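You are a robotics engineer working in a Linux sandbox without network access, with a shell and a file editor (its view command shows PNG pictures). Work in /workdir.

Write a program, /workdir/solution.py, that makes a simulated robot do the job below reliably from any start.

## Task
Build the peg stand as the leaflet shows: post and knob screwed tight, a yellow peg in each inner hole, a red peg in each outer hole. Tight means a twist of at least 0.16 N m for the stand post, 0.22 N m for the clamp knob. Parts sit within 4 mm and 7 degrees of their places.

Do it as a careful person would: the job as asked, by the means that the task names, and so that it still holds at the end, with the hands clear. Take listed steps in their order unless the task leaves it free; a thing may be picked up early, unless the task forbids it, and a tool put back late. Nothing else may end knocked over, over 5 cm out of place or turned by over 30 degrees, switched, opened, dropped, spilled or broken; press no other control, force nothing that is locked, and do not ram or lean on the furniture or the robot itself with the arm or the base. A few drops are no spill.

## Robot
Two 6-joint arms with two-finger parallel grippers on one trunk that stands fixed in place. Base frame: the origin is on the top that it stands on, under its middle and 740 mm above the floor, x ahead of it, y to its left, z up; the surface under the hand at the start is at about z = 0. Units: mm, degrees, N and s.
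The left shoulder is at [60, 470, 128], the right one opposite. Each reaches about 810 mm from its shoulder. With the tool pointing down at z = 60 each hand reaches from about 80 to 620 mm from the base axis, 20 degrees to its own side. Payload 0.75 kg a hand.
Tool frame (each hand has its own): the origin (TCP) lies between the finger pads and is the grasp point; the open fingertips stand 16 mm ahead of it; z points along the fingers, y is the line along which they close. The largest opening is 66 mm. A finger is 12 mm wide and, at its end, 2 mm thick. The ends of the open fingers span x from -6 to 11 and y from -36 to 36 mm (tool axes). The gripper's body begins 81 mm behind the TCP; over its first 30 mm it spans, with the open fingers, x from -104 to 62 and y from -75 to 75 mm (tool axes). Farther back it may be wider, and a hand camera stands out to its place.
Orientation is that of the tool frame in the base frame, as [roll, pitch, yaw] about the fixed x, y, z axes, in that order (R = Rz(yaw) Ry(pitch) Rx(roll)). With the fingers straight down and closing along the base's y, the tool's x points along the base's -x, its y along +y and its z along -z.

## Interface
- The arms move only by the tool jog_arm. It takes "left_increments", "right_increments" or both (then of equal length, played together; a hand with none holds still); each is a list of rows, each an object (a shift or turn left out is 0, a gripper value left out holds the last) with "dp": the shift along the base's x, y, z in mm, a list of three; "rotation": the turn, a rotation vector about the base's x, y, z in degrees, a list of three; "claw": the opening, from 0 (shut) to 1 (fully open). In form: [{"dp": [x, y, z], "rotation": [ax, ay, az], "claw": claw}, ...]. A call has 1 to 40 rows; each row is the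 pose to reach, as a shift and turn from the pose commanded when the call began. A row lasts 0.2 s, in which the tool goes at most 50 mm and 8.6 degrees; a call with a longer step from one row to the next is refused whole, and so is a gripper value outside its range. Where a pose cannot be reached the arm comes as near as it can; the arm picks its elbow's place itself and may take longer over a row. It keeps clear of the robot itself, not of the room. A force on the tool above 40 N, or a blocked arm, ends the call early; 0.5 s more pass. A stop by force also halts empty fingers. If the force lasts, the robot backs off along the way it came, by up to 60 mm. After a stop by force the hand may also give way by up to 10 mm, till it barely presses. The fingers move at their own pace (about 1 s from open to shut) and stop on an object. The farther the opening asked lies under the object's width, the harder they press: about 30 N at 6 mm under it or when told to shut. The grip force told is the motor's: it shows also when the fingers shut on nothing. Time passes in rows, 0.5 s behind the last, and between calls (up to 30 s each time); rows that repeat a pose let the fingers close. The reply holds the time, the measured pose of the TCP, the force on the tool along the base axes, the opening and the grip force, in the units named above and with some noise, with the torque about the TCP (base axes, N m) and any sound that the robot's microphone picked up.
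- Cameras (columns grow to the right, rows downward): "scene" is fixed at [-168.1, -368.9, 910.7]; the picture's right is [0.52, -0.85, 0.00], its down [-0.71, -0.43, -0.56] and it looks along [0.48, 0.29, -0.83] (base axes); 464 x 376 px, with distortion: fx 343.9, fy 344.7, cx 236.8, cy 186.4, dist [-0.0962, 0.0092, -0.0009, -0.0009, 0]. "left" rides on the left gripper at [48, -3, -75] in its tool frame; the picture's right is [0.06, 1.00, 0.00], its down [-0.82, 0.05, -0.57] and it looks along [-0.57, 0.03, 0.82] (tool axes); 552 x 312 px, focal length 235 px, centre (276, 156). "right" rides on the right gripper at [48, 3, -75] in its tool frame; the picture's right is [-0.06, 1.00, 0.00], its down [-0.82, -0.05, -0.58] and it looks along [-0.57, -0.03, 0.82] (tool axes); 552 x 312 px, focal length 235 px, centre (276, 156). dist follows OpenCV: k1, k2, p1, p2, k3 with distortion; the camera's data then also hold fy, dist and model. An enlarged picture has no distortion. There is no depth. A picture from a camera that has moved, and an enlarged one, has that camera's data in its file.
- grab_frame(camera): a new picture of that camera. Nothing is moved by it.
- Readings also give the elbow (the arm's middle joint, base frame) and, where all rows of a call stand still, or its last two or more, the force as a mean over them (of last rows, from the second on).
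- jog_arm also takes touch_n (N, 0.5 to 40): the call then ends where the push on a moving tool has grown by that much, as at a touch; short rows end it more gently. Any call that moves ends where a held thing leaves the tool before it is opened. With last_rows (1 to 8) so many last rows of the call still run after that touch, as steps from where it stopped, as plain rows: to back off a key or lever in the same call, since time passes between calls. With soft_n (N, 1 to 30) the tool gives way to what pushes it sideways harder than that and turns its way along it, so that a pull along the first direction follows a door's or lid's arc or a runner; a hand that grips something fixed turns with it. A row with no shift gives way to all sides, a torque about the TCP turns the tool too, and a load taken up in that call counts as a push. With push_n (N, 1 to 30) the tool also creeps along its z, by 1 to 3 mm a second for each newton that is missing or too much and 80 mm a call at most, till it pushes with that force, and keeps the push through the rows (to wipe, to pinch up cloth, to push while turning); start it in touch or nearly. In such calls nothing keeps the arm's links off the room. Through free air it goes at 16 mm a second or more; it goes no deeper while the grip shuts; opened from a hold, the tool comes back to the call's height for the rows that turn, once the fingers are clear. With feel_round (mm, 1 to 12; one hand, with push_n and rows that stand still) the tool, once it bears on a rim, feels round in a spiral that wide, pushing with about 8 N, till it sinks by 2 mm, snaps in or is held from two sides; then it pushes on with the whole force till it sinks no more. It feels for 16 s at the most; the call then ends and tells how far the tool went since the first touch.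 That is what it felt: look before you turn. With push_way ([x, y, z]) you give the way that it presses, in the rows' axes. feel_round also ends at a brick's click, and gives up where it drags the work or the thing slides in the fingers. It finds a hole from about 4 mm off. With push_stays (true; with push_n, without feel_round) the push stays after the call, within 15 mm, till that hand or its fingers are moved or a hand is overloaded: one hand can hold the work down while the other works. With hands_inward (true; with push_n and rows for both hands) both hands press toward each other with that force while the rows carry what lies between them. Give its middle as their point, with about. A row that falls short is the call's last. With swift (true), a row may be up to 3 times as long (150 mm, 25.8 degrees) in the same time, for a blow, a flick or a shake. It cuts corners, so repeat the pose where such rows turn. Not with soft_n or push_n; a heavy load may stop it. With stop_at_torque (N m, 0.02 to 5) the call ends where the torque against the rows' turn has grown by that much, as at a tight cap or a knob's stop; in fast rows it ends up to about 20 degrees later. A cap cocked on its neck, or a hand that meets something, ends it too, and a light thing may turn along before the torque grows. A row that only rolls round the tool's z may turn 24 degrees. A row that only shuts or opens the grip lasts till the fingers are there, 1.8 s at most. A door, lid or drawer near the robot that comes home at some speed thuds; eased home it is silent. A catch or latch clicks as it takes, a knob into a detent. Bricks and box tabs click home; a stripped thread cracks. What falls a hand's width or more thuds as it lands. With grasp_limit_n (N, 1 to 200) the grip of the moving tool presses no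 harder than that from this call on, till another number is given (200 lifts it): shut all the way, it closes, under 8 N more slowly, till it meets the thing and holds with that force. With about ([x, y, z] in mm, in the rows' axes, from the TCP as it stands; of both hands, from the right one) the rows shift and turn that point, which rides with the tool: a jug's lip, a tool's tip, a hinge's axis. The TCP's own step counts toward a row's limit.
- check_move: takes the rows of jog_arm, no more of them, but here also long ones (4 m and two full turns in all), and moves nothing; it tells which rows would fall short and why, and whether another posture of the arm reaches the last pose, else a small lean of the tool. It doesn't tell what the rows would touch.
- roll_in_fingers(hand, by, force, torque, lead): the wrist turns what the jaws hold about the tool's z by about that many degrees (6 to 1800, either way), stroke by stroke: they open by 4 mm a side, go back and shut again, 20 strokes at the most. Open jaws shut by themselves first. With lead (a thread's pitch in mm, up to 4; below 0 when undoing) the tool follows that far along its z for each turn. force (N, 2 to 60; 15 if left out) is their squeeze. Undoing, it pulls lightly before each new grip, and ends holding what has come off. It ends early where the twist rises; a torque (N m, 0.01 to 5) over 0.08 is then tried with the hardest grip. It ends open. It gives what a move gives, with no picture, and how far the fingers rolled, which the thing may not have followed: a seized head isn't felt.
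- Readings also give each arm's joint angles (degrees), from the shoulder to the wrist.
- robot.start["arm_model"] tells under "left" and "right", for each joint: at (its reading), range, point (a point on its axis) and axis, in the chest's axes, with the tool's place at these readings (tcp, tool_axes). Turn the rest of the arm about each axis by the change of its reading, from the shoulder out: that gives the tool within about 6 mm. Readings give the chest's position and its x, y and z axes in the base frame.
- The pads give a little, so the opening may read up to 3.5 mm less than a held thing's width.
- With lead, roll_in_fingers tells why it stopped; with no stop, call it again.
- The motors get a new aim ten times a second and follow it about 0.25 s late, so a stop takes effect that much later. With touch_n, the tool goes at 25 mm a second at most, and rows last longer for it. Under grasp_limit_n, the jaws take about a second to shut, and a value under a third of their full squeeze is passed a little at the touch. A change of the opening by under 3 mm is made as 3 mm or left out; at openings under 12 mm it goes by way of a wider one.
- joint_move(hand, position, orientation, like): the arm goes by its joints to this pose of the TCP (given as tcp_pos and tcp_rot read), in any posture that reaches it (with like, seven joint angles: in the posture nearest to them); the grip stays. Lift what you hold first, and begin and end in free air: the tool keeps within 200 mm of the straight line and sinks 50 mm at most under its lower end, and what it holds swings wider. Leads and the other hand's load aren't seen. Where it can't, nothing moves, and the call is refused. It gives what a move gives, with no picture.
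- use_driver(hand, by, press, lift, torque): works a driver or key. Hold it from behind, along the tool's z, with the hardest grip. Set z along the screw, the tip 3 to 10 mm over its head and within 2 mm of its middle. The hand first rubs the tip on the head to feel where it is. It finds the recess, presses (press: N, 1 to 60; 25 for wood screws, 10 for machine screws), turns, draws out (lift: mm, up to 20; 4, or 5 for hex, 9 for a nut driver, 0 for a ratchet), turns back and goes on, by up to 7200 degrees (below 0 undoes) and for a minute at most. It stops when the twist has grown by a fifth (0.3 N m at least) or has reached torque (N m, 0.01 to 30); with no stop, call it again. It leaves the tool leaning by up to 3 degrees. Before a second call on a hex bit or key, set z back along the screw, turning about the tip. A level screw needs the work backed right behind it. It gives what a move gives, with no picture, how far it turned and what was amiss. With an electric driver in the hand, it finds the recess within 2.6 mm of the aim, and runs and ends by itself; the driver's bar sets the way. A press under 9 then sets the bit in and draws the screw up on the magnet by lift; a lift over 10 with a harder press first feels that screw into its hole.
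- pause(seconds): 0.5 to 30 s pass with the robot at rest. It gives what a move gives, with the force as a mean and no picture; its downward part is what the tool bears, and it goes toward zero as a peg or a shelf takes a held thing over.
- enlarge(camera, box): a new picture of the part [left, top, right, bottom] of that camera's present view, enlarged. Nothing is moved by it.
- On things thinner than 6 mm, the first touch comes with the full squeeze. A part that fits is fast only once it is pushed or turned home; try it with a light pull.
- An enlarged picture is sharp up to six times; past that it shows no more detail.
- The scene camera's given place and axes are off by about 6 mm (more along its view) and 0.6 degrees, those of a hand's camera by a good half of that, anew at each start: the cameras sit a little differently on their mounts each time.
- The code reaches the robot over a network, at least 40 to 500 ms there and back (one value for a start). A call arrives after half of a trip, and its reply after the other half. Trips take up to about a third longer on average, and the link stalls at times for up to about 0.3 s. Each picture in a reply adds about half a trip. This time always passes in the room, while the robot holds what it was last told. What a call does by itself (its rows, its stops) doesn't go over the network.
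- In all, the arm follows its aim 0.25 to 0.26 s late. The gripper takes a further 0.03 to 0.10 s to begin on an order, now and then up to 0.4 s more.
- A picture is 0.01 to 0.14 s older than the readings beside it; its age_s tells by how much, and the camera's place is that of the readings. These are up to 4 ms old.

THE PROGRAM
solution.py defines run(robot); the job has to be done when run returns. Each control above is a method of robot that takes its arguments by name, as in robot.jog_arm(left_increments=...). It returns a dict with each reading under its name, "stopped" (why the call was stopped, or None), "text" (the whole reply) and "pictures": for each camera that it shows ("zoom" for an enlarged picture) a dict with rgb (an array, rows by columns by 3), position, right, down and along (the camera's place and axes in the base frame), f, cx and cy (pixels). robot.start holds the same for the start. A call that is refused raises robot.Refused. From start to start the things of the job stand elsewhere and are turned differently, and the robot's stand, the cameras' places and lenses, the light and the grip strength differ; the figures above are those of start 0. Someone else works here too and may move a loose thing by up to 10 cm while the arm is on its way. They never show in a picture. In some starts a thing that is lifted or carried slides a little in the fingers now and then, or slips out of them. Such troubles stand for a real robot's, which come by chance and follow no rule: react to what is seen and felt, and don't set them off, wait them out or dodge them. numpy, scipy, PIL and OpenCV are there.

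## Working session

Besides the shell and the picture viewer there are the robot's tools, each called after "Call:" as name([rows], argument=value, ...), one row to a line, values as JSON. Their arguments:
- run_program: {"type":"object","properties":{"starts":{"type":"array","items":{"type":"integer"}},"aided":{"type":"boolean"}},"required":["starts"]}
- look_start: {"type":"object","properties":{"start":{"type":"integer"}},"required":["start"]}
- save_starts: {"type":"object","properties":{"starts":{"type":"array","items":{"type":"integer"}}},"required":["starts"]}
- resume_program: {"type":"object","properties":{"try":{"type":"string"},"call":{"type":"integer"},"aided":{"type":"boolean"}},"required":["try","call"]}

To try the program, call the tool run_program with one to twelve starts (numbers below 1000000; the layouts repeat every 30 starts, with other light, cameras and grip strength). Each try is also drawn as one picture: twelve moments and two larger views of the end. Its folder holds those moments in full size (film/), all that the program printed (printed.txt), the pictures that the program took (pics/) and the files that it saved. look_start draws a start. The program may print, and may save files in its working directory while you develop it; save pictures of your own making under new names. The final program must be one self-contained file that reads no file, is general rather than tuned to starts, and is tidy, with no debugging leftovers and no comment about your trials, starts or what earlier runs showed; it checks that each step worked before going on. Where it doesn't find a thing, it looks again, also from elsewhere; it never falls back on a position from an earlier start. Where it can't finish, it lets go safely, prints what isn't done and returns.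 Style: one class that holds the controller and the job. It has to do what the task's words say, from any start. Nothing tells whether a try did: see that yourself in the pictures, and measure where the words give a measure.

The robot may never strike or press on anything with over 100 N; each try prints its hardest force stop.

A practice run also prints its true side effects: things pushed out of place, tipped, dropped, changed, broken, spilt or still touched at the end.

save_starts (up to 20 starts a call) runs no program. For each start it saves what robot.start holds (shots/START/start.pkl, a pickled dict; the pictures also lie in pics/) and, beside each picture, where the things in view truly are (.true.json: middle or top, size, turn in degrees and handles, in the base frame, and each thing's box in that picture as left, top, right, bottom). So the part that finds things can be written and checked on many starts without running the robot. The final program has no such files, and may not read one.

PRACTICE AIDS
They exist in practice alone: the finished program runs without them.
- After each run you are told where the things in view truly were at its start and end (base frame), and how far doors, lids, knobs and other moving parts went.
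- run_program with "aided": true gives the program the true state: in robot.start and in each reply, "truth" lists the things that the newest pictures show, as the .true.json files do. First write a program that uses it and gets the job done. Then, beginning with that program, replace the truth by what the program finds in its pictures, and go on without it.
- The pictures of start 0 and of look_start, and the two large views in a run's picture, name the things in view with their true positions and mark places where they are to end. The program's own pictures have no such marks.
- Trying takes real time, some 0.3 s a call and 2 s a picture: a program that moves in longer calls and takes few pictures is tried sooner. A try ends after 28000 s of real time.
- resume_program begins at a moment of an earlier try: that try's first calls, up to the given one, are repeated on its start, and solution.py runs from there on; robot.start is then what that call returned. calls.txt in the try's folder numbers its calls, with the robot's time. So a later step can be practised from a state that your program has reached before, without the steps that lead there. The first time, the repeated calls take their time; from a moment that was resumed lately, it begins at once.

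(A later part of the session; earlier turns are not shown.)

View /workdir/v/id_005_start10_right.png

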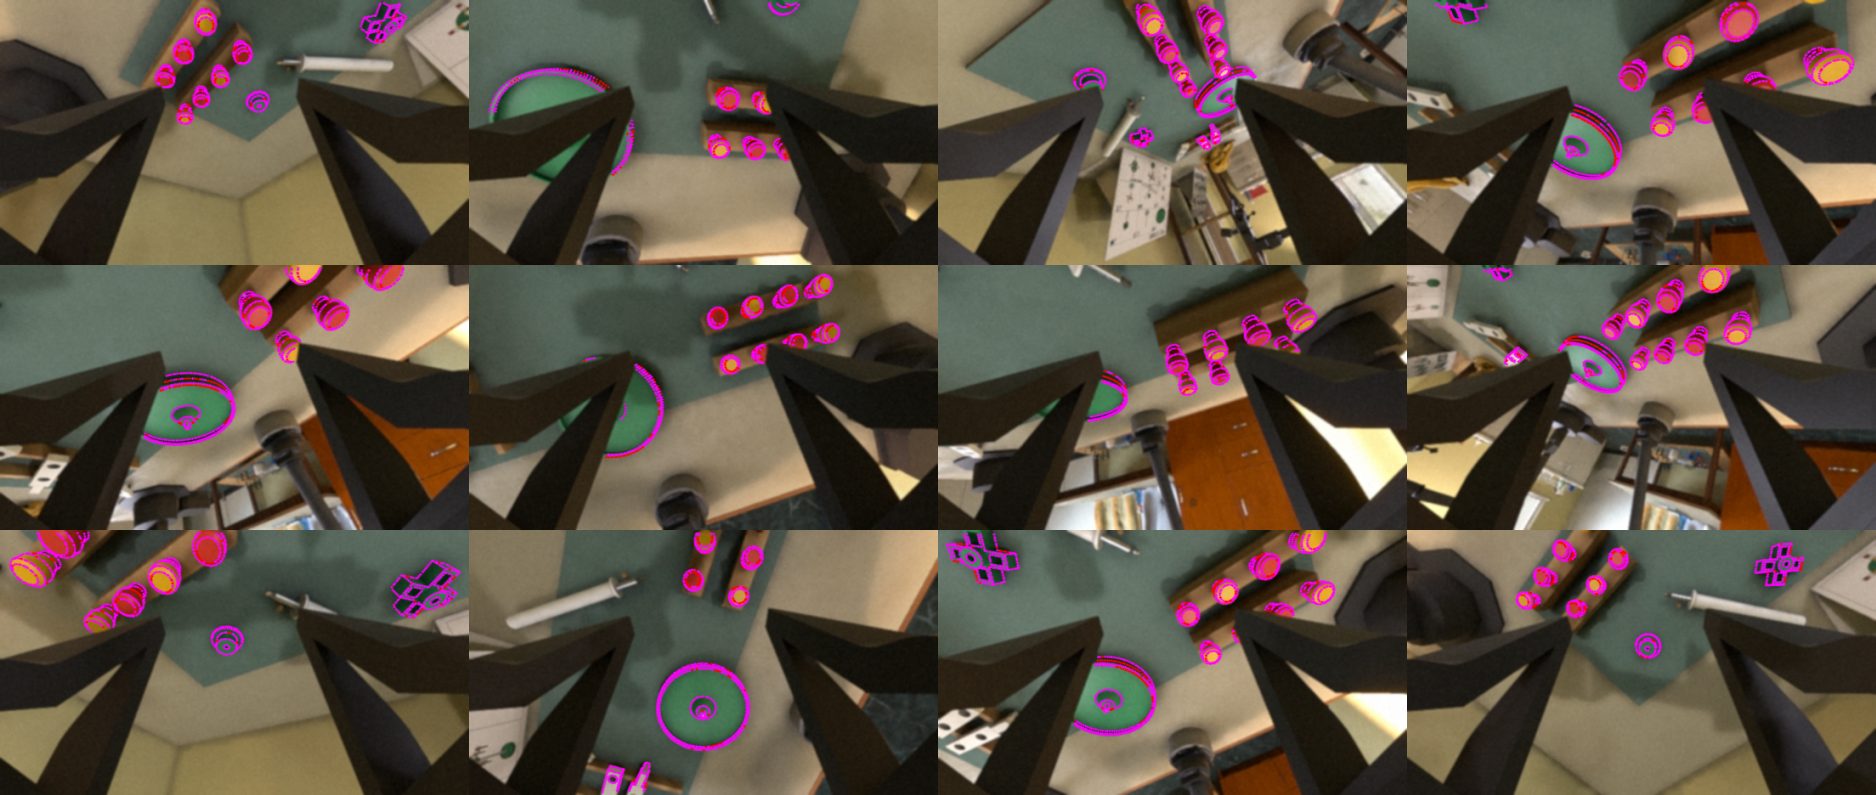

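```bash
cd /workdir && ls -la . src runs && wc -l src/*.py *.py && cat src/a_geo.py src/b_shape.py
```

```text
.:
total 157024
drwxr-xr-x  9 agent agent      4096 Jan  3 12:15 .
drwxr-xr-x 22 root  root       4096 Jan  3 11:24 ..
drwxr-xr-x  2 agent agent      4096 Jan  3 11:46 __pycache__
-rw-r--r--  1 agent agent      1664 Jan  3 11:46 dev.py
-rw-r--r--  1 agent agent      3220 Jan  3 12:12 fing.py
-rw-r--r--  1 agent agent      3441 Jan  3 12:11 geom.py
-rw-r--r--  1 agent agent     94085 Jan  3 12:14 ident.pkl
-rw-r--r--  1 agent agent      3452 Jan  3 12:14 ident.py
-rw-r--r--  1 agent agent      1707 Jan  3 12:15 ident2.py
-rw-r--r--  1 agent agent      1101 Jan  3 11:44 lay.py
-rw-r--r--  1 agent agent       619 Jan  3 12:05 lib.py
-rw-r--r--  1 agent agent       452 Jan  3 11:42 mont.py
-rw-r--r--  1 agent agent       825 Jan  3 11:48 mt.py
-rw-r--r--  1 agent agent 160613678 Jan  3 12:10 obs.pkl
drwxr-xr-x  2 agent agent      4096 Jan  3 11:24 pics
drwxr-xr-x  9 agent agent      4096 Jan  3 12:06 runs
-rw-r--r--  1 agent agent      3473 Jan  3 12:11 shapefit.py
drwxr-xr-x 32 agent agent      4096 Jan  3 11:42 shots
-rw-r--r--  1 agent agent      1979 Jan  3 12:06 solution.py
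drwxr-xr-x  2 agent agent      4096 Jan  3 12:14 src
drwxr-xr-x  3 agent agent      4096 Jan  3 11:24 start0
drwxr-xr-x  2 agent agent      4096 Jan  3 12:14 v

runs:
total 36
drwxr-xr-x 9 agent agent 4096 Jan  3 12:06 .
drwxr-xr-x 9 agent agent 4096 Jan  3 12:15 ..
drwxr-xr-x 4 agent agent 4096 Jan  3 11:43 003_start0
drwxr-xr-x 4 agent agent 4096 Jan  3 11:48 004_start0
drwxr-xr-x 4 agent agent 4096 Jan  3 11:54 005_start0
drwxr-xr-x 4 agent agent 4096 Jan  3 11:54 005_start10
drwxr-xr-x 4 agent agent 4096 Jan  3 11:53 005_start2
drwxr-xr-x 4 agent agent 4096 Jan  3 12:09 006_start13
drwxr-xr-x 4 agent agent 4096 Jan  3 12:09 006_start4

src:
total 40
drwxr-xr-x 2 agent agent 4096 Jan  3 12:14 .
drwxr-xr-x 9 agent agent 4096 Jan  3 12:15 ..
-rw-r--r-- 1 agent agent 2068 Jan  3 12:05 a_geo.py
-rw-r--r-- 1 agent agent 5232 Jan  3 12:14 b_shape.py
-rw-r--r-- 1 agent agent 7352 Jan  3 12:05 c_vision.py
-rw-r--r-- 1 agent agent 2224 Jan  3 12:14 d_kin.py
-rw-r--r-- 1 agent agent 7517 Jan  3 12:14 e_world.py
   95 src/a_geo.py
  104 src/b_shape.py
  141 src/c_vision.py
   46 src/d_kin.py
  175 src/e_world.py
   35 dev.py
   57 fing.py
   55 geom.py
   52 ident.py
   29 ident2.py
   19 lay.py
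   11 lib.py
   11 mont.py
   15 mt.py
   59 shapefit.py
   35 solution.py
  939 total
import itertools
import math
from types import SimpleNamespace as Record

import cv2
import numpy as np
from scipy import ndimage
from scipy.spatial import ConvexHull, cKDTree
from scipy.spatial.transform import Rotation

X, Y, Z = np.eye(3)
DEG = math.pi / 180


# ---------------------------------------------------------------- rigid motions (mm, radians)

def unit(v):
    v = np.asarray(v, float)
    return v / (np.linalg.norm(v, axis=-1, keepdims=True) + 1e-12)


def norm(v):
    return float(np.linalg.norm(v))


def turn(vector):
    return cv2.Rodrigues(np.asarray(vector, float))[0]


def turn_vector(R):
    return Rotation.from_matrix(R[:3, :3]).as_rotvec()


def pose(p=(0, 0, 0), R=None):
    T = np.eye(4)
    T[:3, 3] = p
    if R is not None:
        T[:3, :3] = R
    return T


def spin(axis, angle, through=(0, 0, 0)):
    R = turn(np.asarray(axis, float) * angle)
    return pose(through - R @ through, R)


def inverse(T):
    return pose(-T[:3, :3].T @ T[:3, 3], T[:3, :3].T)


def carry(T, points):
    return np.asarray(points, float) @ T[:3, :3].T + T[:3, 3]


def shifted(T, by):
    return pose(T[:3, 3] + by, T[:3, :3])


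def nudge(delta):
    return pose(delta[:3], turn(delta[3:]))


def cross_matrix(v):
    return np.array([[0, -v[2], v[1]], [v[2], 0, -v[0]], [-v[1], v[0], 0]])


def adjoint(T):
    A = np.zeros((6, 6))
    A[:3, :3] = A[3:, 3:] = T[:3, :3]
    A[:3, 3:] = cross_matrix(T[:3, 3]) @ T[:3, :3]
    return A


def angle_between(a, b):
    return math.acos(np.clip(unit(a) @ unit(b), -1, 1))


def shortest_turn(a, b):
    axis = np.cross(a, b)
    if norm(axis) < 1e-9:
        axis = np.cross(a, X if abs(unit(a)[0]) < 0.9 else Y)
    return turn(unit(axis) * angle_between(a, b))


def bearing(v):
    return math.atan2(v[1], v[0])


def wrap(angle, period=2 * math.pi):
    return (angle + period / 2) % period - period / 2


def spread(mm, degrees):
    """Standard deviations of a pose: three shifts, then three turns."""
    return np.r_[np.broadcast_to(mm, 3), np.broadcast_to(degrees, 3) * DEG].astype(float)


# ---------------------------------------------------------------- solid models

def block(x0, x1, y0, y1, z0, z1):
    return np.array(list(itertools.product((x0, x1), (y0, y1), (z0, z1))), float)


def ring(radius, z, count, centre=(0, 0)):
    a = np.arange(count) * 2 * math.pi / count
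    return np.c_[centre[0] + radius * np.cos(a), centre[1] + radius * np.sin(a), np.full(count, float(z))]


def faces(corners):
    """The planes n.p + d <= 0 that bound the convex hull of these points."""
    planes = ConvexHull(corners).equations
    return planes[np.unique(planes.round(4), axis=0, return_index=True)[1]]


def stack_faces(solids):
    planes = [faces(s) for s in solids]
    most = max(map(len, planes))
    return np.array([np.vstack([p, np.repeat(p[:1], most - len(p), 0)]) for p in planes], np.float32)


def clearance(planes, points):
    """How far each point lies outside the nearest solid (a lower bound; negative inside)."""
    points = np.asarray(points, np.float32)
    return (planes[..., :3] @ points.T + planes[..., 3:]).max(1).min(0)


def ray_entry(planes, eye, points, shrink=0.0):
    """Where the rays from eye (0) through points (1) first enter a solid; inf where they miss."""
    slope = planes[..., :3] @ np.asarray(points - eye, np.float32).T
    slope[slope == 0] = 1e-9
    t = -(planes[..., :3] @ np.asarray(eye, np.float32) + planes[..., 3] + np.float32(shrink))[..., None] / slope
    enter = np.where(slope < 0, t, -np.inf).max(1)
    leave = np.where(slope > 0, t, np.inf).min(1)
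    return np.where((enter < leave) & (leave > 0), enter, np.inf).min(0)


def block_edges(blocks, pockets):
    """Points and directions along the real creases of a union of blocks less pockets."""
    solid = stack_faces(blocks)
    hollow = stack_faces(pockets) if pockets else None
    points, ways = [], []
    for corners in blocks + pockets:
        for i, j in itertools.combinations(range(8), 2):
            if i ^ j not in (1, 2, 4):
                continue
            a, b = corners[i], corners[j]
            count = max(2, int(norm(b - a)))
            p = a + np.outer((np.arange(count) + 0.5) / count, b - a)
            u, v = (unit(corners[i ^ bit] - a) for bit in (1, 2, 4) if bit != i ^ j)
            filled = 0
            for su, sv in itertools.product((-0.05, 0.05), repeat=2):
                probe = p + su * u + sv * v
                inside = clearance(solid, probe) < 0
                filled = filled + (inside if hollow is None else inside & (clearance(hollow, probe) > 0))
            points.append(p[filled % 2 == 1])
            ways.append(np.tile(unit(b - a), (len(points[-1]), 1)))
    return points, ways


def shape(tint, profile=(), blocks=(), pockets=(), circles=()):
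    """A part as blocks, a turned profile of (radius, z) about its z axis, and marked circles."""
    blocks, pockets = list(blocks), list(pockets)
    drums = [(a, b) for a, b in zip(profile, profile[1:]) if b[1] > a[1]]
    points, ways = block_edges(blocks, pockets) if blocks else ([], [])
    for radius, z, *centre in [*profile, *circles]:
        centre = np.array(centre or (0, 0))
        points.append(ring(radius, z, max(12, int(6.3 * radius)), centre))
        ways.append(unit(np.cross(Z, points[-1] - [*centre, z])))
    solids = blocks + [np.vstack([ring(*a, 20), ring(*b, 20)]) for a, b in drums]
    corners = np.vstack(solids)
    return Record(tint=np.array(tint, np.float32), drums=drums, points=np.vstack(points), ways=np.vstack(ways),
                  planes=stack_faces(solids), corners=corners,
                  middle=(corners.min(0) + corners.max(0)) / 2, radius=norm(np.ptp(corners, axis=0)) / 2)


GREEN, WHITE, RED, YELLOW, BLACK = (-1, 1, 0), (0.2, 0.3, 0.5), (1, -1, 0), (0.5, 0.5, -1), (-0.33,) * 3
QUARTERS = [spin(Z, k * math.pi / 2) for k in range(4)]
PEG_PROFILE = [(5, 0), (7, 5), (7, 42.4), (8.25, 42.4), (8.25, 48.3), (12.5, 61.6), (12.5, 72.2), (9.2, 76)]
SHAPES = {
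    "foot": shape(GREEN, [(85, 0), (85, 12), (24, 12), (12, 26), (3.6, 26), (3.6, 40)],
                  circles=[(85, 21.7), (81, 21.7)]),
    "post": shape(WHITE, [(11, 0), (11, 192), (16, 198), (16, 200), (4, 200), (4, 246)]),
    "hub": shape(GREEN, [(10.4, 21.6), (10.4, 34)], circles=[(4.4, 34), (4.4, 0)],
                 blocks=[carry(Q, block(-29, 29, -8.5, 8.5, 0, 22)) for Q in QUARTERS[:2]],
                 pockets=[carry(Q, block(11.8, 25.4, -5.4, 5.4, 4, 22)) for Q in QUARTERS]),
    "knob": shape(GREEN, [(24.2, 0.2), (24.2, 4.1), (15.9, 4.1), (15.9, 19.6)], circles=[(4.2, 19.6), (4.2, 0.2)]),
    "arm": shape(WHITE, circles=[(8.9, z, x, 0) for z in (-0.3, -11.6) for x in (63, 115)],
                 blocks=[block(33, 133, -13.5, 13.5, -11.6, -0.3), block(0, 33, -7.4, 7.4, -11.6, -0.3),
                         block(0, 12.9, -5.1, 5.1, -28, -11.6)]),
    "red": shape(RED, PEG_PROFILE),
    "yellow": shape(YELLOW, PEG_PROFILE),
}


def finger(opening, side):
    """The wedge of one finger, in the tool's frame."""
    sections = {-44: ((-24.6, 18.4), (5.8, 28.5)), 16: ((-3.6, 6.4), (-0.1, 1.55))}
    return np.array([[sections[z][0][i], side * (opening / 2 + sections[z][1][j]), z]
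                     for i in (0, 1) for j in (0, 1) for z in sections])
```

```bash
cd /workdir && cat src/c_vision.py src/d_kin.py src/e_world.py
```

```text
# ---------------------------------------------------------------- pictures and edges

def make_view(picture):
    R = np.c_[picture["right"], picture["down"], picture["along"]].astype(float)
    u, _, vt = np.linalg.svd(R)
    rgb = cv2.GaussianBlur(np.asarray(picture["rgb"], np.float32), (0, 0), 0.8)
    return Record(rgb=rgb, f=float(picture["f"]), centre=np.array([picture["cx"], picture["cy"]]) - 0.5,
                  size=np.array(rgb.shape[1::-1]), told=pose(picture["position"], u @ vt))


def project(view, points):
    """Pixels of points given in the camera's frame."""
    return points[..., :2] / np.maximum(points[..., 2:], 1e-3) * view.f + view.centre


def sight_lines(view, pixels):
    pixels = np.asarray(pixels, float)
    return np.concatenate([(pixels - view.centre) / view.f, np.ones(pixels.shape[:-1] + (1,))], -1)


def sample(image, pixels):
    flat = np.asarray(pixels, np.float32).reshape(len(pixels), -1, 2)
    values = cv2.remap(image, flat, None, cv2.INTER_LINEAR, borderMode=cv2.BORDER_REPLICATE)
    return values.reshape(pixels.shape[:-1] + image.shape[2:])


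def contour_lines(model, eye):
    """Points and directions along the lines where the turned surfaces curve out of sight."""
    points, ways = [], []
    off_axis = math.hypot(eye[0], eye[1])
    for (r0, z0), (r1, z1) in model.drums:
        radius = r0 + (r1 - r0) * (eye[2] - z0) / (z1 - z0)
        if abs(radius) >= off_axis:
            continue
        for side in (-1, 1):
            a = bearing(eye) + side * math.acos(radius / off_axis)
            p0, p1 = (np.array([r * math.cos(a), r * math.sin(a), z]) for r, z in ((r0, z0), (r1, z1)))
            count = max(1, int(norm(p1 - p0)))
            points.append(p0 + np.outer((np.arange(count) + 0.5) / count, p1 - p0))
            ways.append(np.tile(unit(p1 - p0), (count, 1)))
    return points, ways


def visible_edges(view, model, T, screens=(), most=260):
    """The edge points of a model at T (in the camera's frame) that no (planes, pose) of screens hides."""
    eye = inverse(T)[:3, 3]
    points, ways = contour_lines(model, eye)
    points, ways = np.vstack([model.points, *points]), np.vstack([model.ways, *ways])
    seen = carry(T, points)
    pixels = project(view, seen)
    along = project(view, seen + 0.1 * ways @ T[:3, :3].T) - pixels
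    stretch = np.linalg.norm(along, axis=1) * 10
    keep = (seen[:, 2] > 15) & (pixels > 3).all(1) & (pixels < view.size - 4).all(1)
    keep &= stretch > 0.15 * view.f / np.maximum(seen[:, 2], 1)
    length = np.cumsum(np.where(keep, stretch, 0))
    keep &= np.diff(length // max(2.5, length[-1] / (2 * most)), prepend=0) > 0
    index = np.flatnonzero(keep)
    if len(index):
        index = index[ray_entry(model.planes, eye, points[index], 0.25) > 1]
    normals = unit(along[index][:, ::-1] * [1, -1])
    whole = len(index)
    for planes, S in screens:
        if len(index):
            to_screen = inverse(S)
            free = ray_entry(planes, to_screen[:3, 3], carry(to_screen, seen[index]), -0.6) > 1 - 2.0 / seen[index, 2]
            index, normals = index[free], normals[free]
    if len(index) < 6:
        return None
    scale = view.f / seen[index, 2]
    aside = normals * np.maximum(1.5, 0.6 * scale)[:, None]
    covered = [np.isfinite(ray_entry(model.planes, eye, carry(inverse(T), sight_lines(view, pixels[index] + s * aside))))
               for s in (-1, 1)]
    normals[covered[1] & ~covered[0]] *= -1
    return Record(points=points[index], pixels=pixels[index], normals=normals, outer=covered[0] != covered[1],
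                  scale=scale, share=len(index) / whole, tint=model.tint)


def edge_strength(edges, step, level):
    """How much a colour step across each edge point looks like the part's edge (0 to 1)."""
    change = step / (level + 25)
    grey = change.mean(-1, keepdims=True)
    size = np.sqrt(grey[..., 0] ** 2 + 2 * ((change - grey) ** 2).sum(-1))
    shape_ = (-1,) + (1,) * (size.ndim - 1)
    wrong_way = edges.outer.reshape(shape_) & (change @ edges.tint > 0.15 * size)
    return size, size ** 2 / (size ** 2 + 0.05 ** 2) * np.where(wrong_way, 0.25, 1.0)


def trace_edges(view, edges, reach, slide=(0, 0)):
    """Looks across each edge point for up to three colour steps within reach (pixels)."""
    offsets = np.arange(-reach - 3, reach + 4)
    tangents = edges.normals[:, ::-1] * [1, -1]
    base = edges.pixels + slide
    grid = (base[:, None, None] + offsets[:, None, None] * edges.normals[:, None, None]
            + np.array([-1.5, 0, 1.5])[:, None] * tangents[:, None, None])
    line = sample(view.rgb, grid).mean(2)
    step = line[:, 2:] - line[:, :-2]
    size, strength = edge_strength(edges, step, ndimage.uniform_filter1d(line, 7, axis=1)[:, 1:-1])
    raw = np.linalg.norm(step, axis=-1)
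    left, mid, right = raw[:, :-2], raw[:, 1:-1], raw[:, 2:]
    place = offsets[2:-2] + np.clip(0.5 * (left - right) / np.minimum(left - 2 * mid + right, -1e-6), -0.6, 0.6)
    strength = np.where((mid >= left) & (mid > right), strength[:, 1:-1], 0)
    best = np.argsort(-strength * (1 + size[:, 1:-1]) / (1 + (place / reach) ** 2), axis=1)[:, :3]
    edges.found = (base * edges.normals).sum(1)[:, None] + np.take_along_axis(place, best, 1)
    edges.weight = np.take_along_axis(strength, best, 1)


def best_slide(view, edge_sets, covariance):
    """The shift in the picture, within its likely range, at which the edges fit best."""
    reach = np.clip(3 * np.sqrt(np.diag(covariance)), 3, 70)
    stride = max(1.0, reach.max() / 20)
    shifts = np.stack(np.meshgrid(*(np.arange(-r, r + 0.1, stride) for r in reach)), -1).reshape(-1, 2)
    soft = cv2.GaussianBlur(view.rgb, (0, 0), 0.6 * stride + 0.4)
    score, count = 0, 0
    for edges in edge_sets:
        every = slice(None, None, 1 + len(edges.pixels) * len(edge_sets) // 160)
        few = Record(outer=edges.outer[every], tint=edges.tint)
        grid = edges.pixels[every, None] + shifts
        aside = edges.normals[every, None] * (0.7 * stride + 0.8)
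        beyond, within = sample(soft, grid + aside), sample(soft, grid - aside)
        size = edge_strength(few, beyond - within, (beyond + within) / 2)
        gain = size[1] * size[0] / (size[0] + 0.12) * np.where(few.outer, 1.0, 0.6)[:, None]
        score, count = score + gain.sum(0), count + len(gain)
    distance = np.einsum("ni,ij,nj->n", shifts, np.linalg.inv(covariance + np.eye(2)), shifts)
    return shifts[np.argmax(score / count * np.exp(-distance / 60))]


def edge_equations(view, edges, T, blur):
    """Normal equations for a small motion of the part in the camera's frame, and the share of edges that fit."""
    seen = carry(T, edges.points)
    miss = edges.found - (project(view, seen) * edges.normals).sum(1)[:, None]
    width = np.hypot(blur, 0.2 * edges.scale)
    odds = edges.weight * np.exp(-0.5 * (miss / width[:, None]) ** 2)
    trust = odds.sum(1) / (odds.sum(1) + 0.12)
    miss = (odds * miss).sum(1) / (odds.sum(1) + 1e-9)
    push = np.c_[edges.normals, -(edges.normals * seen[:, :2]).sum(1) / seen[:, 2]] * (view.f / seen[:, 2:])
    rows = np.c_[push, np.cross(seen, push)]
    weight = trust * min(1.0, 40 / len(miss)) / ((0.5 * blur) ** 2 + (0.12 * edges.scale) ** 2)
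    edges.trust, edges.miss = trust, miss
    return (rows.T * weight) @ rows, rows.T @ (weight * miss), float(trust.mean())


# ---------------------------------------------------------------- the arms

HANDS = ("left", "right")
SHOULDER = {"left": np.array([60.0, 470.0, 128.0]), "right": np.array([60.0, -470.0, 128.0])}
MIRROR = {"left": np.array([-1, 1, 1, -1, 1, -1]), "right": np.ones(6)}
UPPER_ARM, FOREARM, HAND_LENGTH = np.array([59.55, 0.0, 300.0]), 300.0, 199.7
JOINT_RANGE = np.array([[-175, 175], [-104, 70], [2, 178], [-175, 175], [-105, 126], [-175, 175]]) * DEG


def chain(hand, q):
    """For joint angles q: the tool's pose, a point on each joint's axis, and the axes."""
    R, p = np.eye(3), SHOULDER[hand]
    points, axes = [], []
    for angle, axis, link in zip(q, (Z, Y, Y, Z, Y, Z), (0 * Z, UPPER_ARM, FOREARM * Z, 0 * Z, 0 * Z, HAND_LENGTH * Z)):
        points.append(p)
        axes.append(R @ axis)
        R = R @ turn(axis * angle)
        p = p + R @ link
    return pose(p, R), np.array(points), np.array(axes)


def postures(hand, T):
    """The joint angles (elbow up; both ways of the wrist) that give the tool this pose, in or out of range."""
    wrist = T[:3, 3] - HAND_LENGTH * T[:3, 2] - SHOULDER[hand]
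    upper, span = norm(UPPER_ARM), norm(wrist)
    bend = (span ** 2 - upper ** 2 - FOREARM ** 2) / (2 * upper * FOREARM)
    if abs(bend) > 1:
        return []
    bend = math.acos(bend)
    kink = math.atan2(UPPER_ARM[0], UPPER_ARM[2])
    lean = (math.atan2(math.hypot(*wrist[:2]), wrist[2])
            - math.atan2(FOREARM * math.sin(bend), upper + FOREARM * math.cos(bend)))
    waist = bearing(wrist)
    R = (turn(Z * waist) @ turn(Y * (lean + bend))).T @ T[:3, :3]
    return [np.array([waist, lean - kink, bend + kink, math.atan2(s * R[1, 2], s * R[0, 2]),
                      s * math.acos(np.clip(R[2, 2], -1, 1)), math.atan2(s * R[2, 1], -s * R[2, 0])]) for s in (1, -1)]


def gravity_moments(points, axes, tool):
    """The moment (N m) of the arm's own weight about each joint."""
    masses = [(1, 0.8, (points[1] + points[2]) / 2), (2, 0.75, (points[2] + points[3]) / 2),
              (5, 0.9, carry(tool, [-8, 0, -115]))]
    return np.array([sum(axes[j] @ np.cross(c - points[j], -Z) * m for last, m, c in masses if j <= last)
                     for j in range(6)]) * 9.81e-3


# ---------------------------------------------------------------- the estimate of where everything is
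# A tree of frames (hands, cameras, parts) with one covariance over all their errors.

def reserve(world, sd):
    at = slice(len(world.cov), len(world.cov) + len(sd))
    world.cov = np.pad(world.cov, (0, len(sd)))
    world.cov[at, at] = np.diag(np.square(sd))
    return at


def put(world, name, parent, T, sd, model=None):
    """Starts the estimate of a frame afresh at T in its parent's frame; sd is in its own axes."""
    node = world.nodes.get(name)
    if node is None:
        node = world.nodes[name] = Record(at=reserve(world, sd), model=model, arm=None)
    node.parent, node.T = parent, T
    world.cov[node.at], world.cov[:, node.at] = 0, 0
    world.cov[node.at, node.at] = np.diag(np.square(sd))
    return node


def locate(world, name, delta=None, known=None):
    """A frame's pose with the errors delta, and how a change of these moves it (as a twist in the base frame)."""
    size = len(world.cov)
    if name is None:
        return np.eye(4), np.zeros((6, size))
    if known is not None and name in known:
        return known[name]
    node = world.nodes[name]
    own = np.zeros(node.at.stop - node.at.start) if delta is None else delta[node.at]
    if node.arm:
        T, G = true_tool(node, node.errors + own), np.zeros((6, size))
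        G[:, node.at] = node.twists @ node.effects
    else:
        above, G = locate(world, node.parent, delta, known)
        T, G = above @ node.T @ nudge(own), G.copy()
        G[:, node.at] += adjoint(T)
    if known is not None:
        known[name] = T, G
    return T, G


def where(world, name, within=None):
    T = locate(world, name)[0]
    return T if within is None else inverse(locate(world, within)[0]) @ T


def true_tool(node, errors):
    T = np.eye(4)
    for point, axis, angle in zip(node.points, node.axes, node.effects @ errors):
        T = T @ spin(axis, angle, point)
    return T @ node.told


def loosen(world, name, sd, frame=None):
    """Admits that a frame may have moved by sd: in the given frame, else about its middle in the base's axes."""
    node, T = world.nodes[name], where(world, name)
    A = adjoint(inverse(T) @ (pose(carry(T, node.model.middle)) if frame is None else frame))
    world.cov[node.at, node.at] += (A * np.square(sd)) @ A.T


def hand_over(world, name, parent):
    """Lets a frame ride on another parent from now on, keeping what is known of it."""
    node = world.nodes[name]
    (T, G), (above, G_above) = locate(world, name), locate(world, parent)
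    change = np.eye(len(world.cov))
    change[node.at] = adjoint(inverse(T)) @ (G - G_above)
    world.cov = change @ world.cov @ change.T
    node.parent, node.T = parent, inverse(above) @ T


def doubt(world, name, within, point=(0, 0, 0)):
    """The covariance of a frame's point and turn against another frame, in the base's axes."""
    T, G = locate(world, name)
    J = adjoint(pose(-carry(T, point))) @ (G - locate(world, within)[1])
    return J @ world.cov @ J.T


def absorb(world, delta, cov):
    world.cov = (cov + cov.T) / 2
    for node in world.nodes.values():
        if node.arm:
            node.errors = node.errors + delta[node.at]
        else:
            node.T = node.T @ nudge(delta[node.at])


def correct(world, rows, misses, sd):
    """One linear measurement: rows @ errors = misses, within sd."""
    gain = world.cov @ rows.T @ np.linalg.inv(rows @ world.cov @ rows.T + np.diag(np.square(sd)))
    absorb(world, gain @ misses, world.cov - gain @ rows @ world.cov)


def relative(world, sight, delta, known):
    """A sighted part's pose in the camera's frame, and how the errors move it there."""
    (C, G_camera), (T, G) = (locate(world, n, delta, known) for n in (sight.view.camera, sight.name))
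    return inverse(C) @ T, adjoint(inverse(C)) @ (G - G_camera)


def find_edges(world, sight, delta, known, screens):
    T, J = relative(world, sight, delta, known)
    to_camera = inverse(known[sight.view.camera][0])
    model = world.nodes[sight.name].model
    middle = carry(T, model.middle)
    near = []
    for owner, planes, centre, radius in screens:
        if owner != sight.name or planes is not model.planes:
            S = to_camera @ locate(world, owner, delta, known)[0]
            centre = carry(S, centre)
            foot = middle * np.clip(centre @ middle / (middle @ middle), 0, 1)
            if norm(centre - foot) < radius + model.radius * norm(foot) / norm(middle):
                near.append((planes, S))
    sight.edges = visible_edges(sight.view, model, T, near)
    return T, J


def pixel_doubt(sight, T, J, cov):
    seen = carry(T, sight.edges.points.mean(0))
    push = np.c_[np.eye(2), -seen[:2] / seen[2]] * sight.view.f / seen[2]
    rows = np.c_[push, np.cross(seen, push)] @ J
    return rows, rows @ cov @ rows.T


def rough_fit(world, sights, screens):
    """Slides each part into its place in the picture, the least doubtful first."""
    delta, cov, waiting = np.zeros(len(world.cov)), world.cov, []
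    known = {}
    for sight in sights:
        T, J = find_edges(world, sight, delta, known, screens)
        if sight.edges is not None:
            sight.doubt = math.sqrt(np.trace(pixel_doubt(sight, T, J, cov)[1]))
            waiting.append((sight.doubt / (np.ptp(sight.edges.pixels, axis=0).min() + 5) / sight.edges.share, sight))
    waiting = [sight for _, sight in sorted(waiting, key=lambda pair: pair[0])]
    for sight in waiting:
        if sight.doubt < 2.5:
            continue
        T, J = find_edges(world, sight, delta, {}, screens)
        if sight.edges is None:
            continue
        rows, flat = pixel_doubt(sight, T, J, cov)
        if np.trace(flat) > 2.5 ** 2:
            normals = sight.edges.normals
            noise = 2.0 ** 2 * np.linalg.inv(normals.T @ normals / len(normals) + 1e-3 * np.eye(2))
            gain = cov @ rows.T @ np.linalg.inv(flat + noise)
            delta, cov = delta + gain @ best_slide(sight.view, [sight.edges], flat), cov - gain @ rows @ cov
    return delta, waiting


def fit(world, sights, screens, least=0.55):
    """Fits the parts' edges in the pictures. Gives the errors, their covariance and how surprising they are."""
    delta, sights = rough_fit(world, sights, screens)
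    size = len(world.cov)
    information, pull = np.zeros((size, size)), np.zeros(size)
    for reach, blurs, floor in ((9, (4.5, 3.2, 2.3), 0), (6, (2.2, 1.7, 1.3), 0), (4, (1.2, 1.0), 0.8 * least),
                                (3, (0.9, 0.9), least)):
        known = {}
        for sight in sights:
            find_edges(world, sight, delta, known, screens)
            sight.quality = 0.0
        sights = [s for s in sights if s.edges is not None]
        for sight in sights:
            trace_edges(sight.view, sight.edges, reach)
        for blur in blurs:
            information, pull, known = np.zeros((size, size)), np.zeros(size), {}
            for sight in sights:
                T, J = relative(world, sight, delta, known)
                H, g, sight.quality = edge_equations(sight.view, sight.edges, T, blur)
                if sight.quality >= floor:
                    information += J.T @ H @ J
                    pull += J.T @ g
            pull = np.linalg.solve(np.eye(size) + information @ world.cov, pull + information @ delta)
            delta = world.cov @ pull
    return delta, np.linalg.solve(np.eye(size) + world.cov @ information, world.cov), float(delta @ pull)
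```

```bash
cd /workdir && cat lib.py dev.py mt.py ident.py ident2.py
```

```text
import glob,pickle,json,sys,os,time
for _f in sorted(glob.glob('/workdir/src/[a-e]_*.py')): exec(compile(open(_f).read(),_f,'exec'))
from mt import mont
def draw(view,edges,im=None,col=None,k=1):
    if im is None: im=cv2.resize(np.clip(view.rgb,0,255).astype(np.uint8)[...,::-1],None,fx=k,fy=k,interpolation=cv2.INTER_CUBIC).copy()
    if edges is None: return im
    tr=getattr(edges,'trust',np.ones(len(edges.pixels)))
    for p,t in zip(edges.pixels,tr):
        c=col or ((255,0,255) if t>0.5 else (0,0,255))
        cv2.circle(im,tuple((((p+0.5)*k-0.5)*8).round().astype(int)),6,c,-1,cv2.LINE_AA,3)
    return im
import numpy as np, pickle, math
from scipy.spatial.transform import Rotation as Rot
def rv(v): return Rot.from_rotvec(np.radians(v)).as_matrix()
def vr(R): return np.degrees(Rot.from_matrix(R).as_rotvec())
def tool(az,tilt=0,roll=0):
    return rv([0,0,az])@rv([0,-tilt,0])@np.diag([-1.,1,-1])@rv([0,0,roll])
SH={'left':np.array([60,470,128.]),'right':np.array([60,-470,128.])}
def azim(h,p): return math.degrees(math.atan2(p[1]-SH[h][1],p[0]-SH[h][0]))
class Dev:
    def __init__(s,robot):
        s.r=robot; s.last=robot.start; s.log=[]
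    def call(s,name,**k):
        r=getattr(s.r,name)(**k)
        if 'left_tcp_pos' in r: s.last=r
        s.log.append((name,k,r))
        return r
    def pose(s,h):
        return np.array(s.last[h+'_tcp_pos']),Rot.from_euler('xyz',s.last[h+'_tcp_rot'],degrees=True).as_matrix()
    def shift(s,h,dp,dr=(0,0,0),n=None,claw=None,hold=0,**k):
        dp=np.array(dp,float);dr=np.array(dr,float)
        n=n or max(1,int(max(np.linalg.norm(dp)/30,np.linalg.norm(dr)/7))+1)
        rows=[dict(dp=list(dp*i/n),rotation=list(dr*i/n)) for i in range(1,n+1)]
        rows+=[dict(rows[-1])]*hold
        if claw is not None:
            for r in rows: r['claw']=claw
        return s.call('jog_arm',**{h+'_increments':rows},**k)
    def go(s,h,p,R,it=2,verb=True,**k):
        for i in range(it):
            p0,R0=s.pose(h)
            r=s.shift(h,np.array(p)-p0,vr(R@R0.T),**k)
            p1,R1=s.pose(h)
            if verb: print(h,'go',i,'err',(p1-p).round(1),vr(R1@R.T).round(1),'F',r[h+'_force'],r['stopped'],r['time_s'])
        return r
    def save(s,f='log.pkl'):
        pickle.dump((s.r.start,s.log),open(f,'wb'))
import sys,cv2,numpy as np
def mont(ims,out,cols=3,scale=1.0,labels=None):
    ims=[cv2.resize(i,None,fx=scale,fy=scale,interpolation=cv2.INTER_CUBIC if scale>1 else cv2.INTER_AREA) if scale!=1 else i.copy() for i in ims]
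    if labels:
        for i,l in zip(ims,labels): cv2.putText(i,str(l),(3,13),0,0.45,(0,255,255),1,cv2.LINE_AA)
    H=max(i.shape[0] for i in ims);W=max(i.shape[1] for i in ims)
    cols=min(cols,len(ims))
    rows=(len(ims)+cols-1)//cols
    m=np.zeros((rows*H,cols*W,3),np.uint8)
    for k,i in enumerate(ims): m[k//cols*H:k//cols*H+i.shape[0],k%cols*W:k%cols*W+i.shape[1]]=i
    cv2.imwrite(out,m)
if __name__=='__main__':
    out,cols,scale=sys.argv[1],int(sys.argv[2]),float(sys.argv[3])
    fs=sys.argv[4:]
    mont([cv2.imread(f) for f in fs],out,cols,scale,[f.split('/')[-1][:-4] for f in fs])
from geom import *
KIND={'weighted foot':'foot','arm hub':'hub','clamp knob':'knob','red hanging peg':'red','yellow hanging peg':'yellow','peg arm':'arm','stand post':'post'}
def told(r,h): return pose(r[h+'_tcp_pos'],Rotation.from_euler('xyz',r[h+'_tcp_rot'],degrees=True).as_matrix())
def jaws(w):
    m=shape(BLACK,blocks=[finger(w,1),finger(w,-1)]); ok=m.points[:,2]>-25; m.points,m.ways=m.points[ok],m.ways[ok]; return m
def scr(owner,solids):
    c=np.vstack(solids); m=(c.min(0)+c.max(0))/2; return (owner,stack_faces(solids),m,norm(np.ptp(c,axis=0))/2)
def truth_world(st):
    w=Record(nodes={},cov=np.zeros((0,0))); scs=[]
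    for i,t in enumerate(st['truth']):
        k,Ws=guesses(t)
        if k is None or k=='post' or (t['tilt']>0): continue
        n=put(w,f'{k}{i}',None,Ws[0],np.zeros(6),SHAPES[k]); loosen(w,f'{k}{i}',spread((.3,.3,.15),(.1,.1,.3 if k in('arm','hub') else 0)))
        scs.append((f'{k}{i}',n.model.planes,n.model.middle,n.model.radius))
        if k in('red','yellow'): scs.append(scr(None,[carry(Ws[0],block(-26,26,-14,14,0,41))]))
    return w,scs
if __name__=='__main__':
  out={}
  for run in ('005_start0','005_start2','005_start10'):
    st,log=pickle.load(open(f'runs/{run}/log.pkl','rb'))
    w,scs=truth_world(st); names=list(w.nodes)
    for h in HANDS:
        last=st; shots=[]; prev=None; mount=None
        for n,k,r in log:
            if 'right_tcp_pos' in r:
                if n!='pause': prev=last
                last=r
            if n=='enlarge' and k['camera']==h and last[h+'_gripper_width']>60:
                v=make_view(r['pictures']['zoom']); T0=inverse(v.told)@told(last,h); T1,q,e=fit1(v,jaws(66),T0,spread(3,.35)); mount=(inverse(T0),inverse(T1))
            if n=='grab_frame' and k['camera']==h and last['time_s']>20 and norm(np.array(last[h+'_tcp_pos'])-st[h+'_tcp_pos'])>20: shots.append((make_view(r['pictures'][h]),last,prev))
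        # sequential filter on joint offsets as a seed
        off=np.zeros(6); res=[]; ims=[]
        for ps in range(2):
          res=[]; ims=[]
          for v,r,prev in shots:
            q=np.delete(r[h+'_joint angles'],2)*DEG*MIRROR[h]; Tt=v.told@inverse(mount[0])
            q=min(postures(h,Tt),key=lambda a:norm(a-q))
            g=chain(h,q+off)[0]@mount[1]
            put(w,'cam',None,g,spread(8,3 if not off.any() else 1.2)); v.camera='cam'
            S=[Record(view=v,name=n,quality=0,edges=None) for n in names]
            fs=scr('cam',[carry(inverse(mount[1]),b) for s in(1,-1) for b in (finger(66,s),block(-26,24,s*36,s*70,-70,-42))])
            d,cov,chi=fit(w,S,scs+[fs]); good=[s for s in S if s.quality>0.6]
            if len(good)>=3 and chi<60:
                absorb(w,d,cov); C=where(w,'cam'); Tt2=C@inverse(mount[1]); q2=min(postures(h,Tt2),key=lambda a:norm(a-q))
                res.append(dict(q=q,dq=q2-q,C=C,cov=doubt(w,'cam',None),prev=np.delete(prev[h+'_joint angles'],2)*DEG*MIRROR[h],n=len(good)))
                off=np.median([x['dq'] for x in res],0)
            im=draw(v,None)
            for s in S: draw(v,s.edges,im)
            ims.append(im)
        out[run,h]=(mount,res); print(run,h,len(res),len(shots),'dq mean',(np.mean([x['dq'] for x in res],0)/DEG).round(2),'sd',(np.std([x['dq'] for x in res],0)/DEG).round(2),'meas sd',np.median([np.sqrt(np.diag(x['cov']))/spread(1,1) for x in res],0).round(2))
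        mont(ims[:12],f'v/id_{run}_{h}.png',4,0.85)
  pickle.dump(out,open('ident.pkl','wb'))
from geom import *
from scipy.optimize import least_squares
out=pickle.load(open('ident.pkl','rb'))
np.set_printoptions(linewidth=170,suppress=True,precision=2)
for mode in ('off','off+grav','off+grav+sign','off+grav+sign+base','all'):
  print('==',mode)
  for (run,h),(mount,res) in out.items():
    ch=[chain(h,x['q']) for x in res]; tau=[gravity_moments(c[1],c[2],c[0]) for c in ch]
    sg=[np.tanh((x['q']-x['prev'])/DEG/2) for x in res]
    def model(p,i):
        dq=p[:6]*DEG
        if 'grav' in mode or mode=='all': dq=dq+p[6:12]*DEG*tau[i]
        if 'sign' in mode or mode=='all': dq=dq+p[12:18]*DEG*sg[i]
        if mode=='all': dq=dq+p[30:36]*DEG*np.sin(res[i]['q'])+p[36:42]*DEG*np.cos(res[i]['q'])
        B=pose(SHOULDER[h])@nudge(p[24:30]*spread(1,1))@pose(-SHOULDER[h]) if 'base' in mode or mode=='all' else np.eye(4)
        return B@chain(h,res[i]['q']+dq)[0]@mount[1]@nudge(p[18:24]*spread(1,1))
    def err(p):
        E=[]
        for i,x in enumerate(res):
            M=model(p,i)@inverse(mount[1]); C=x['C']@inverse(mount[1]); E.append(np.r_[C[:3,3]-M[:3,3],turn_vector(C@inverse(M))/DEG])
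        return np.array(E)
    pri=np.r_[[5]*6,[3]*6,[1]*6,[2,2,2,.4,.4,.4],[3,3,3,.5,.5,.5],[1]*12]
    f=lambda p: np.r_[(err(p)/[1,1,1,.2,.2,.2]).ravel(),p/pri]
    p=least_squares(f,np.zeros(42),loss='soft_l1').x
    print(run,h[0],'res',1.48*np.median(np.abs(err(p)),0),end=' ')
    if mode=='off+grav+sign': print('\n   off',p[:6],'grav',p[6:12],'sign',p[12:18],'\n   mount(tool)',(mount[1]@nudge(p[18:24]*spread(1,1)))[:3,3]-mount[1][:3,3],p[21:24])
    elif mode=='all': print('\n   base',p[24:30],'sin',p[30:36],'cos',p[36:42])
    else: print()
print(np.mean(tau,0),np.std(tau,0))
```

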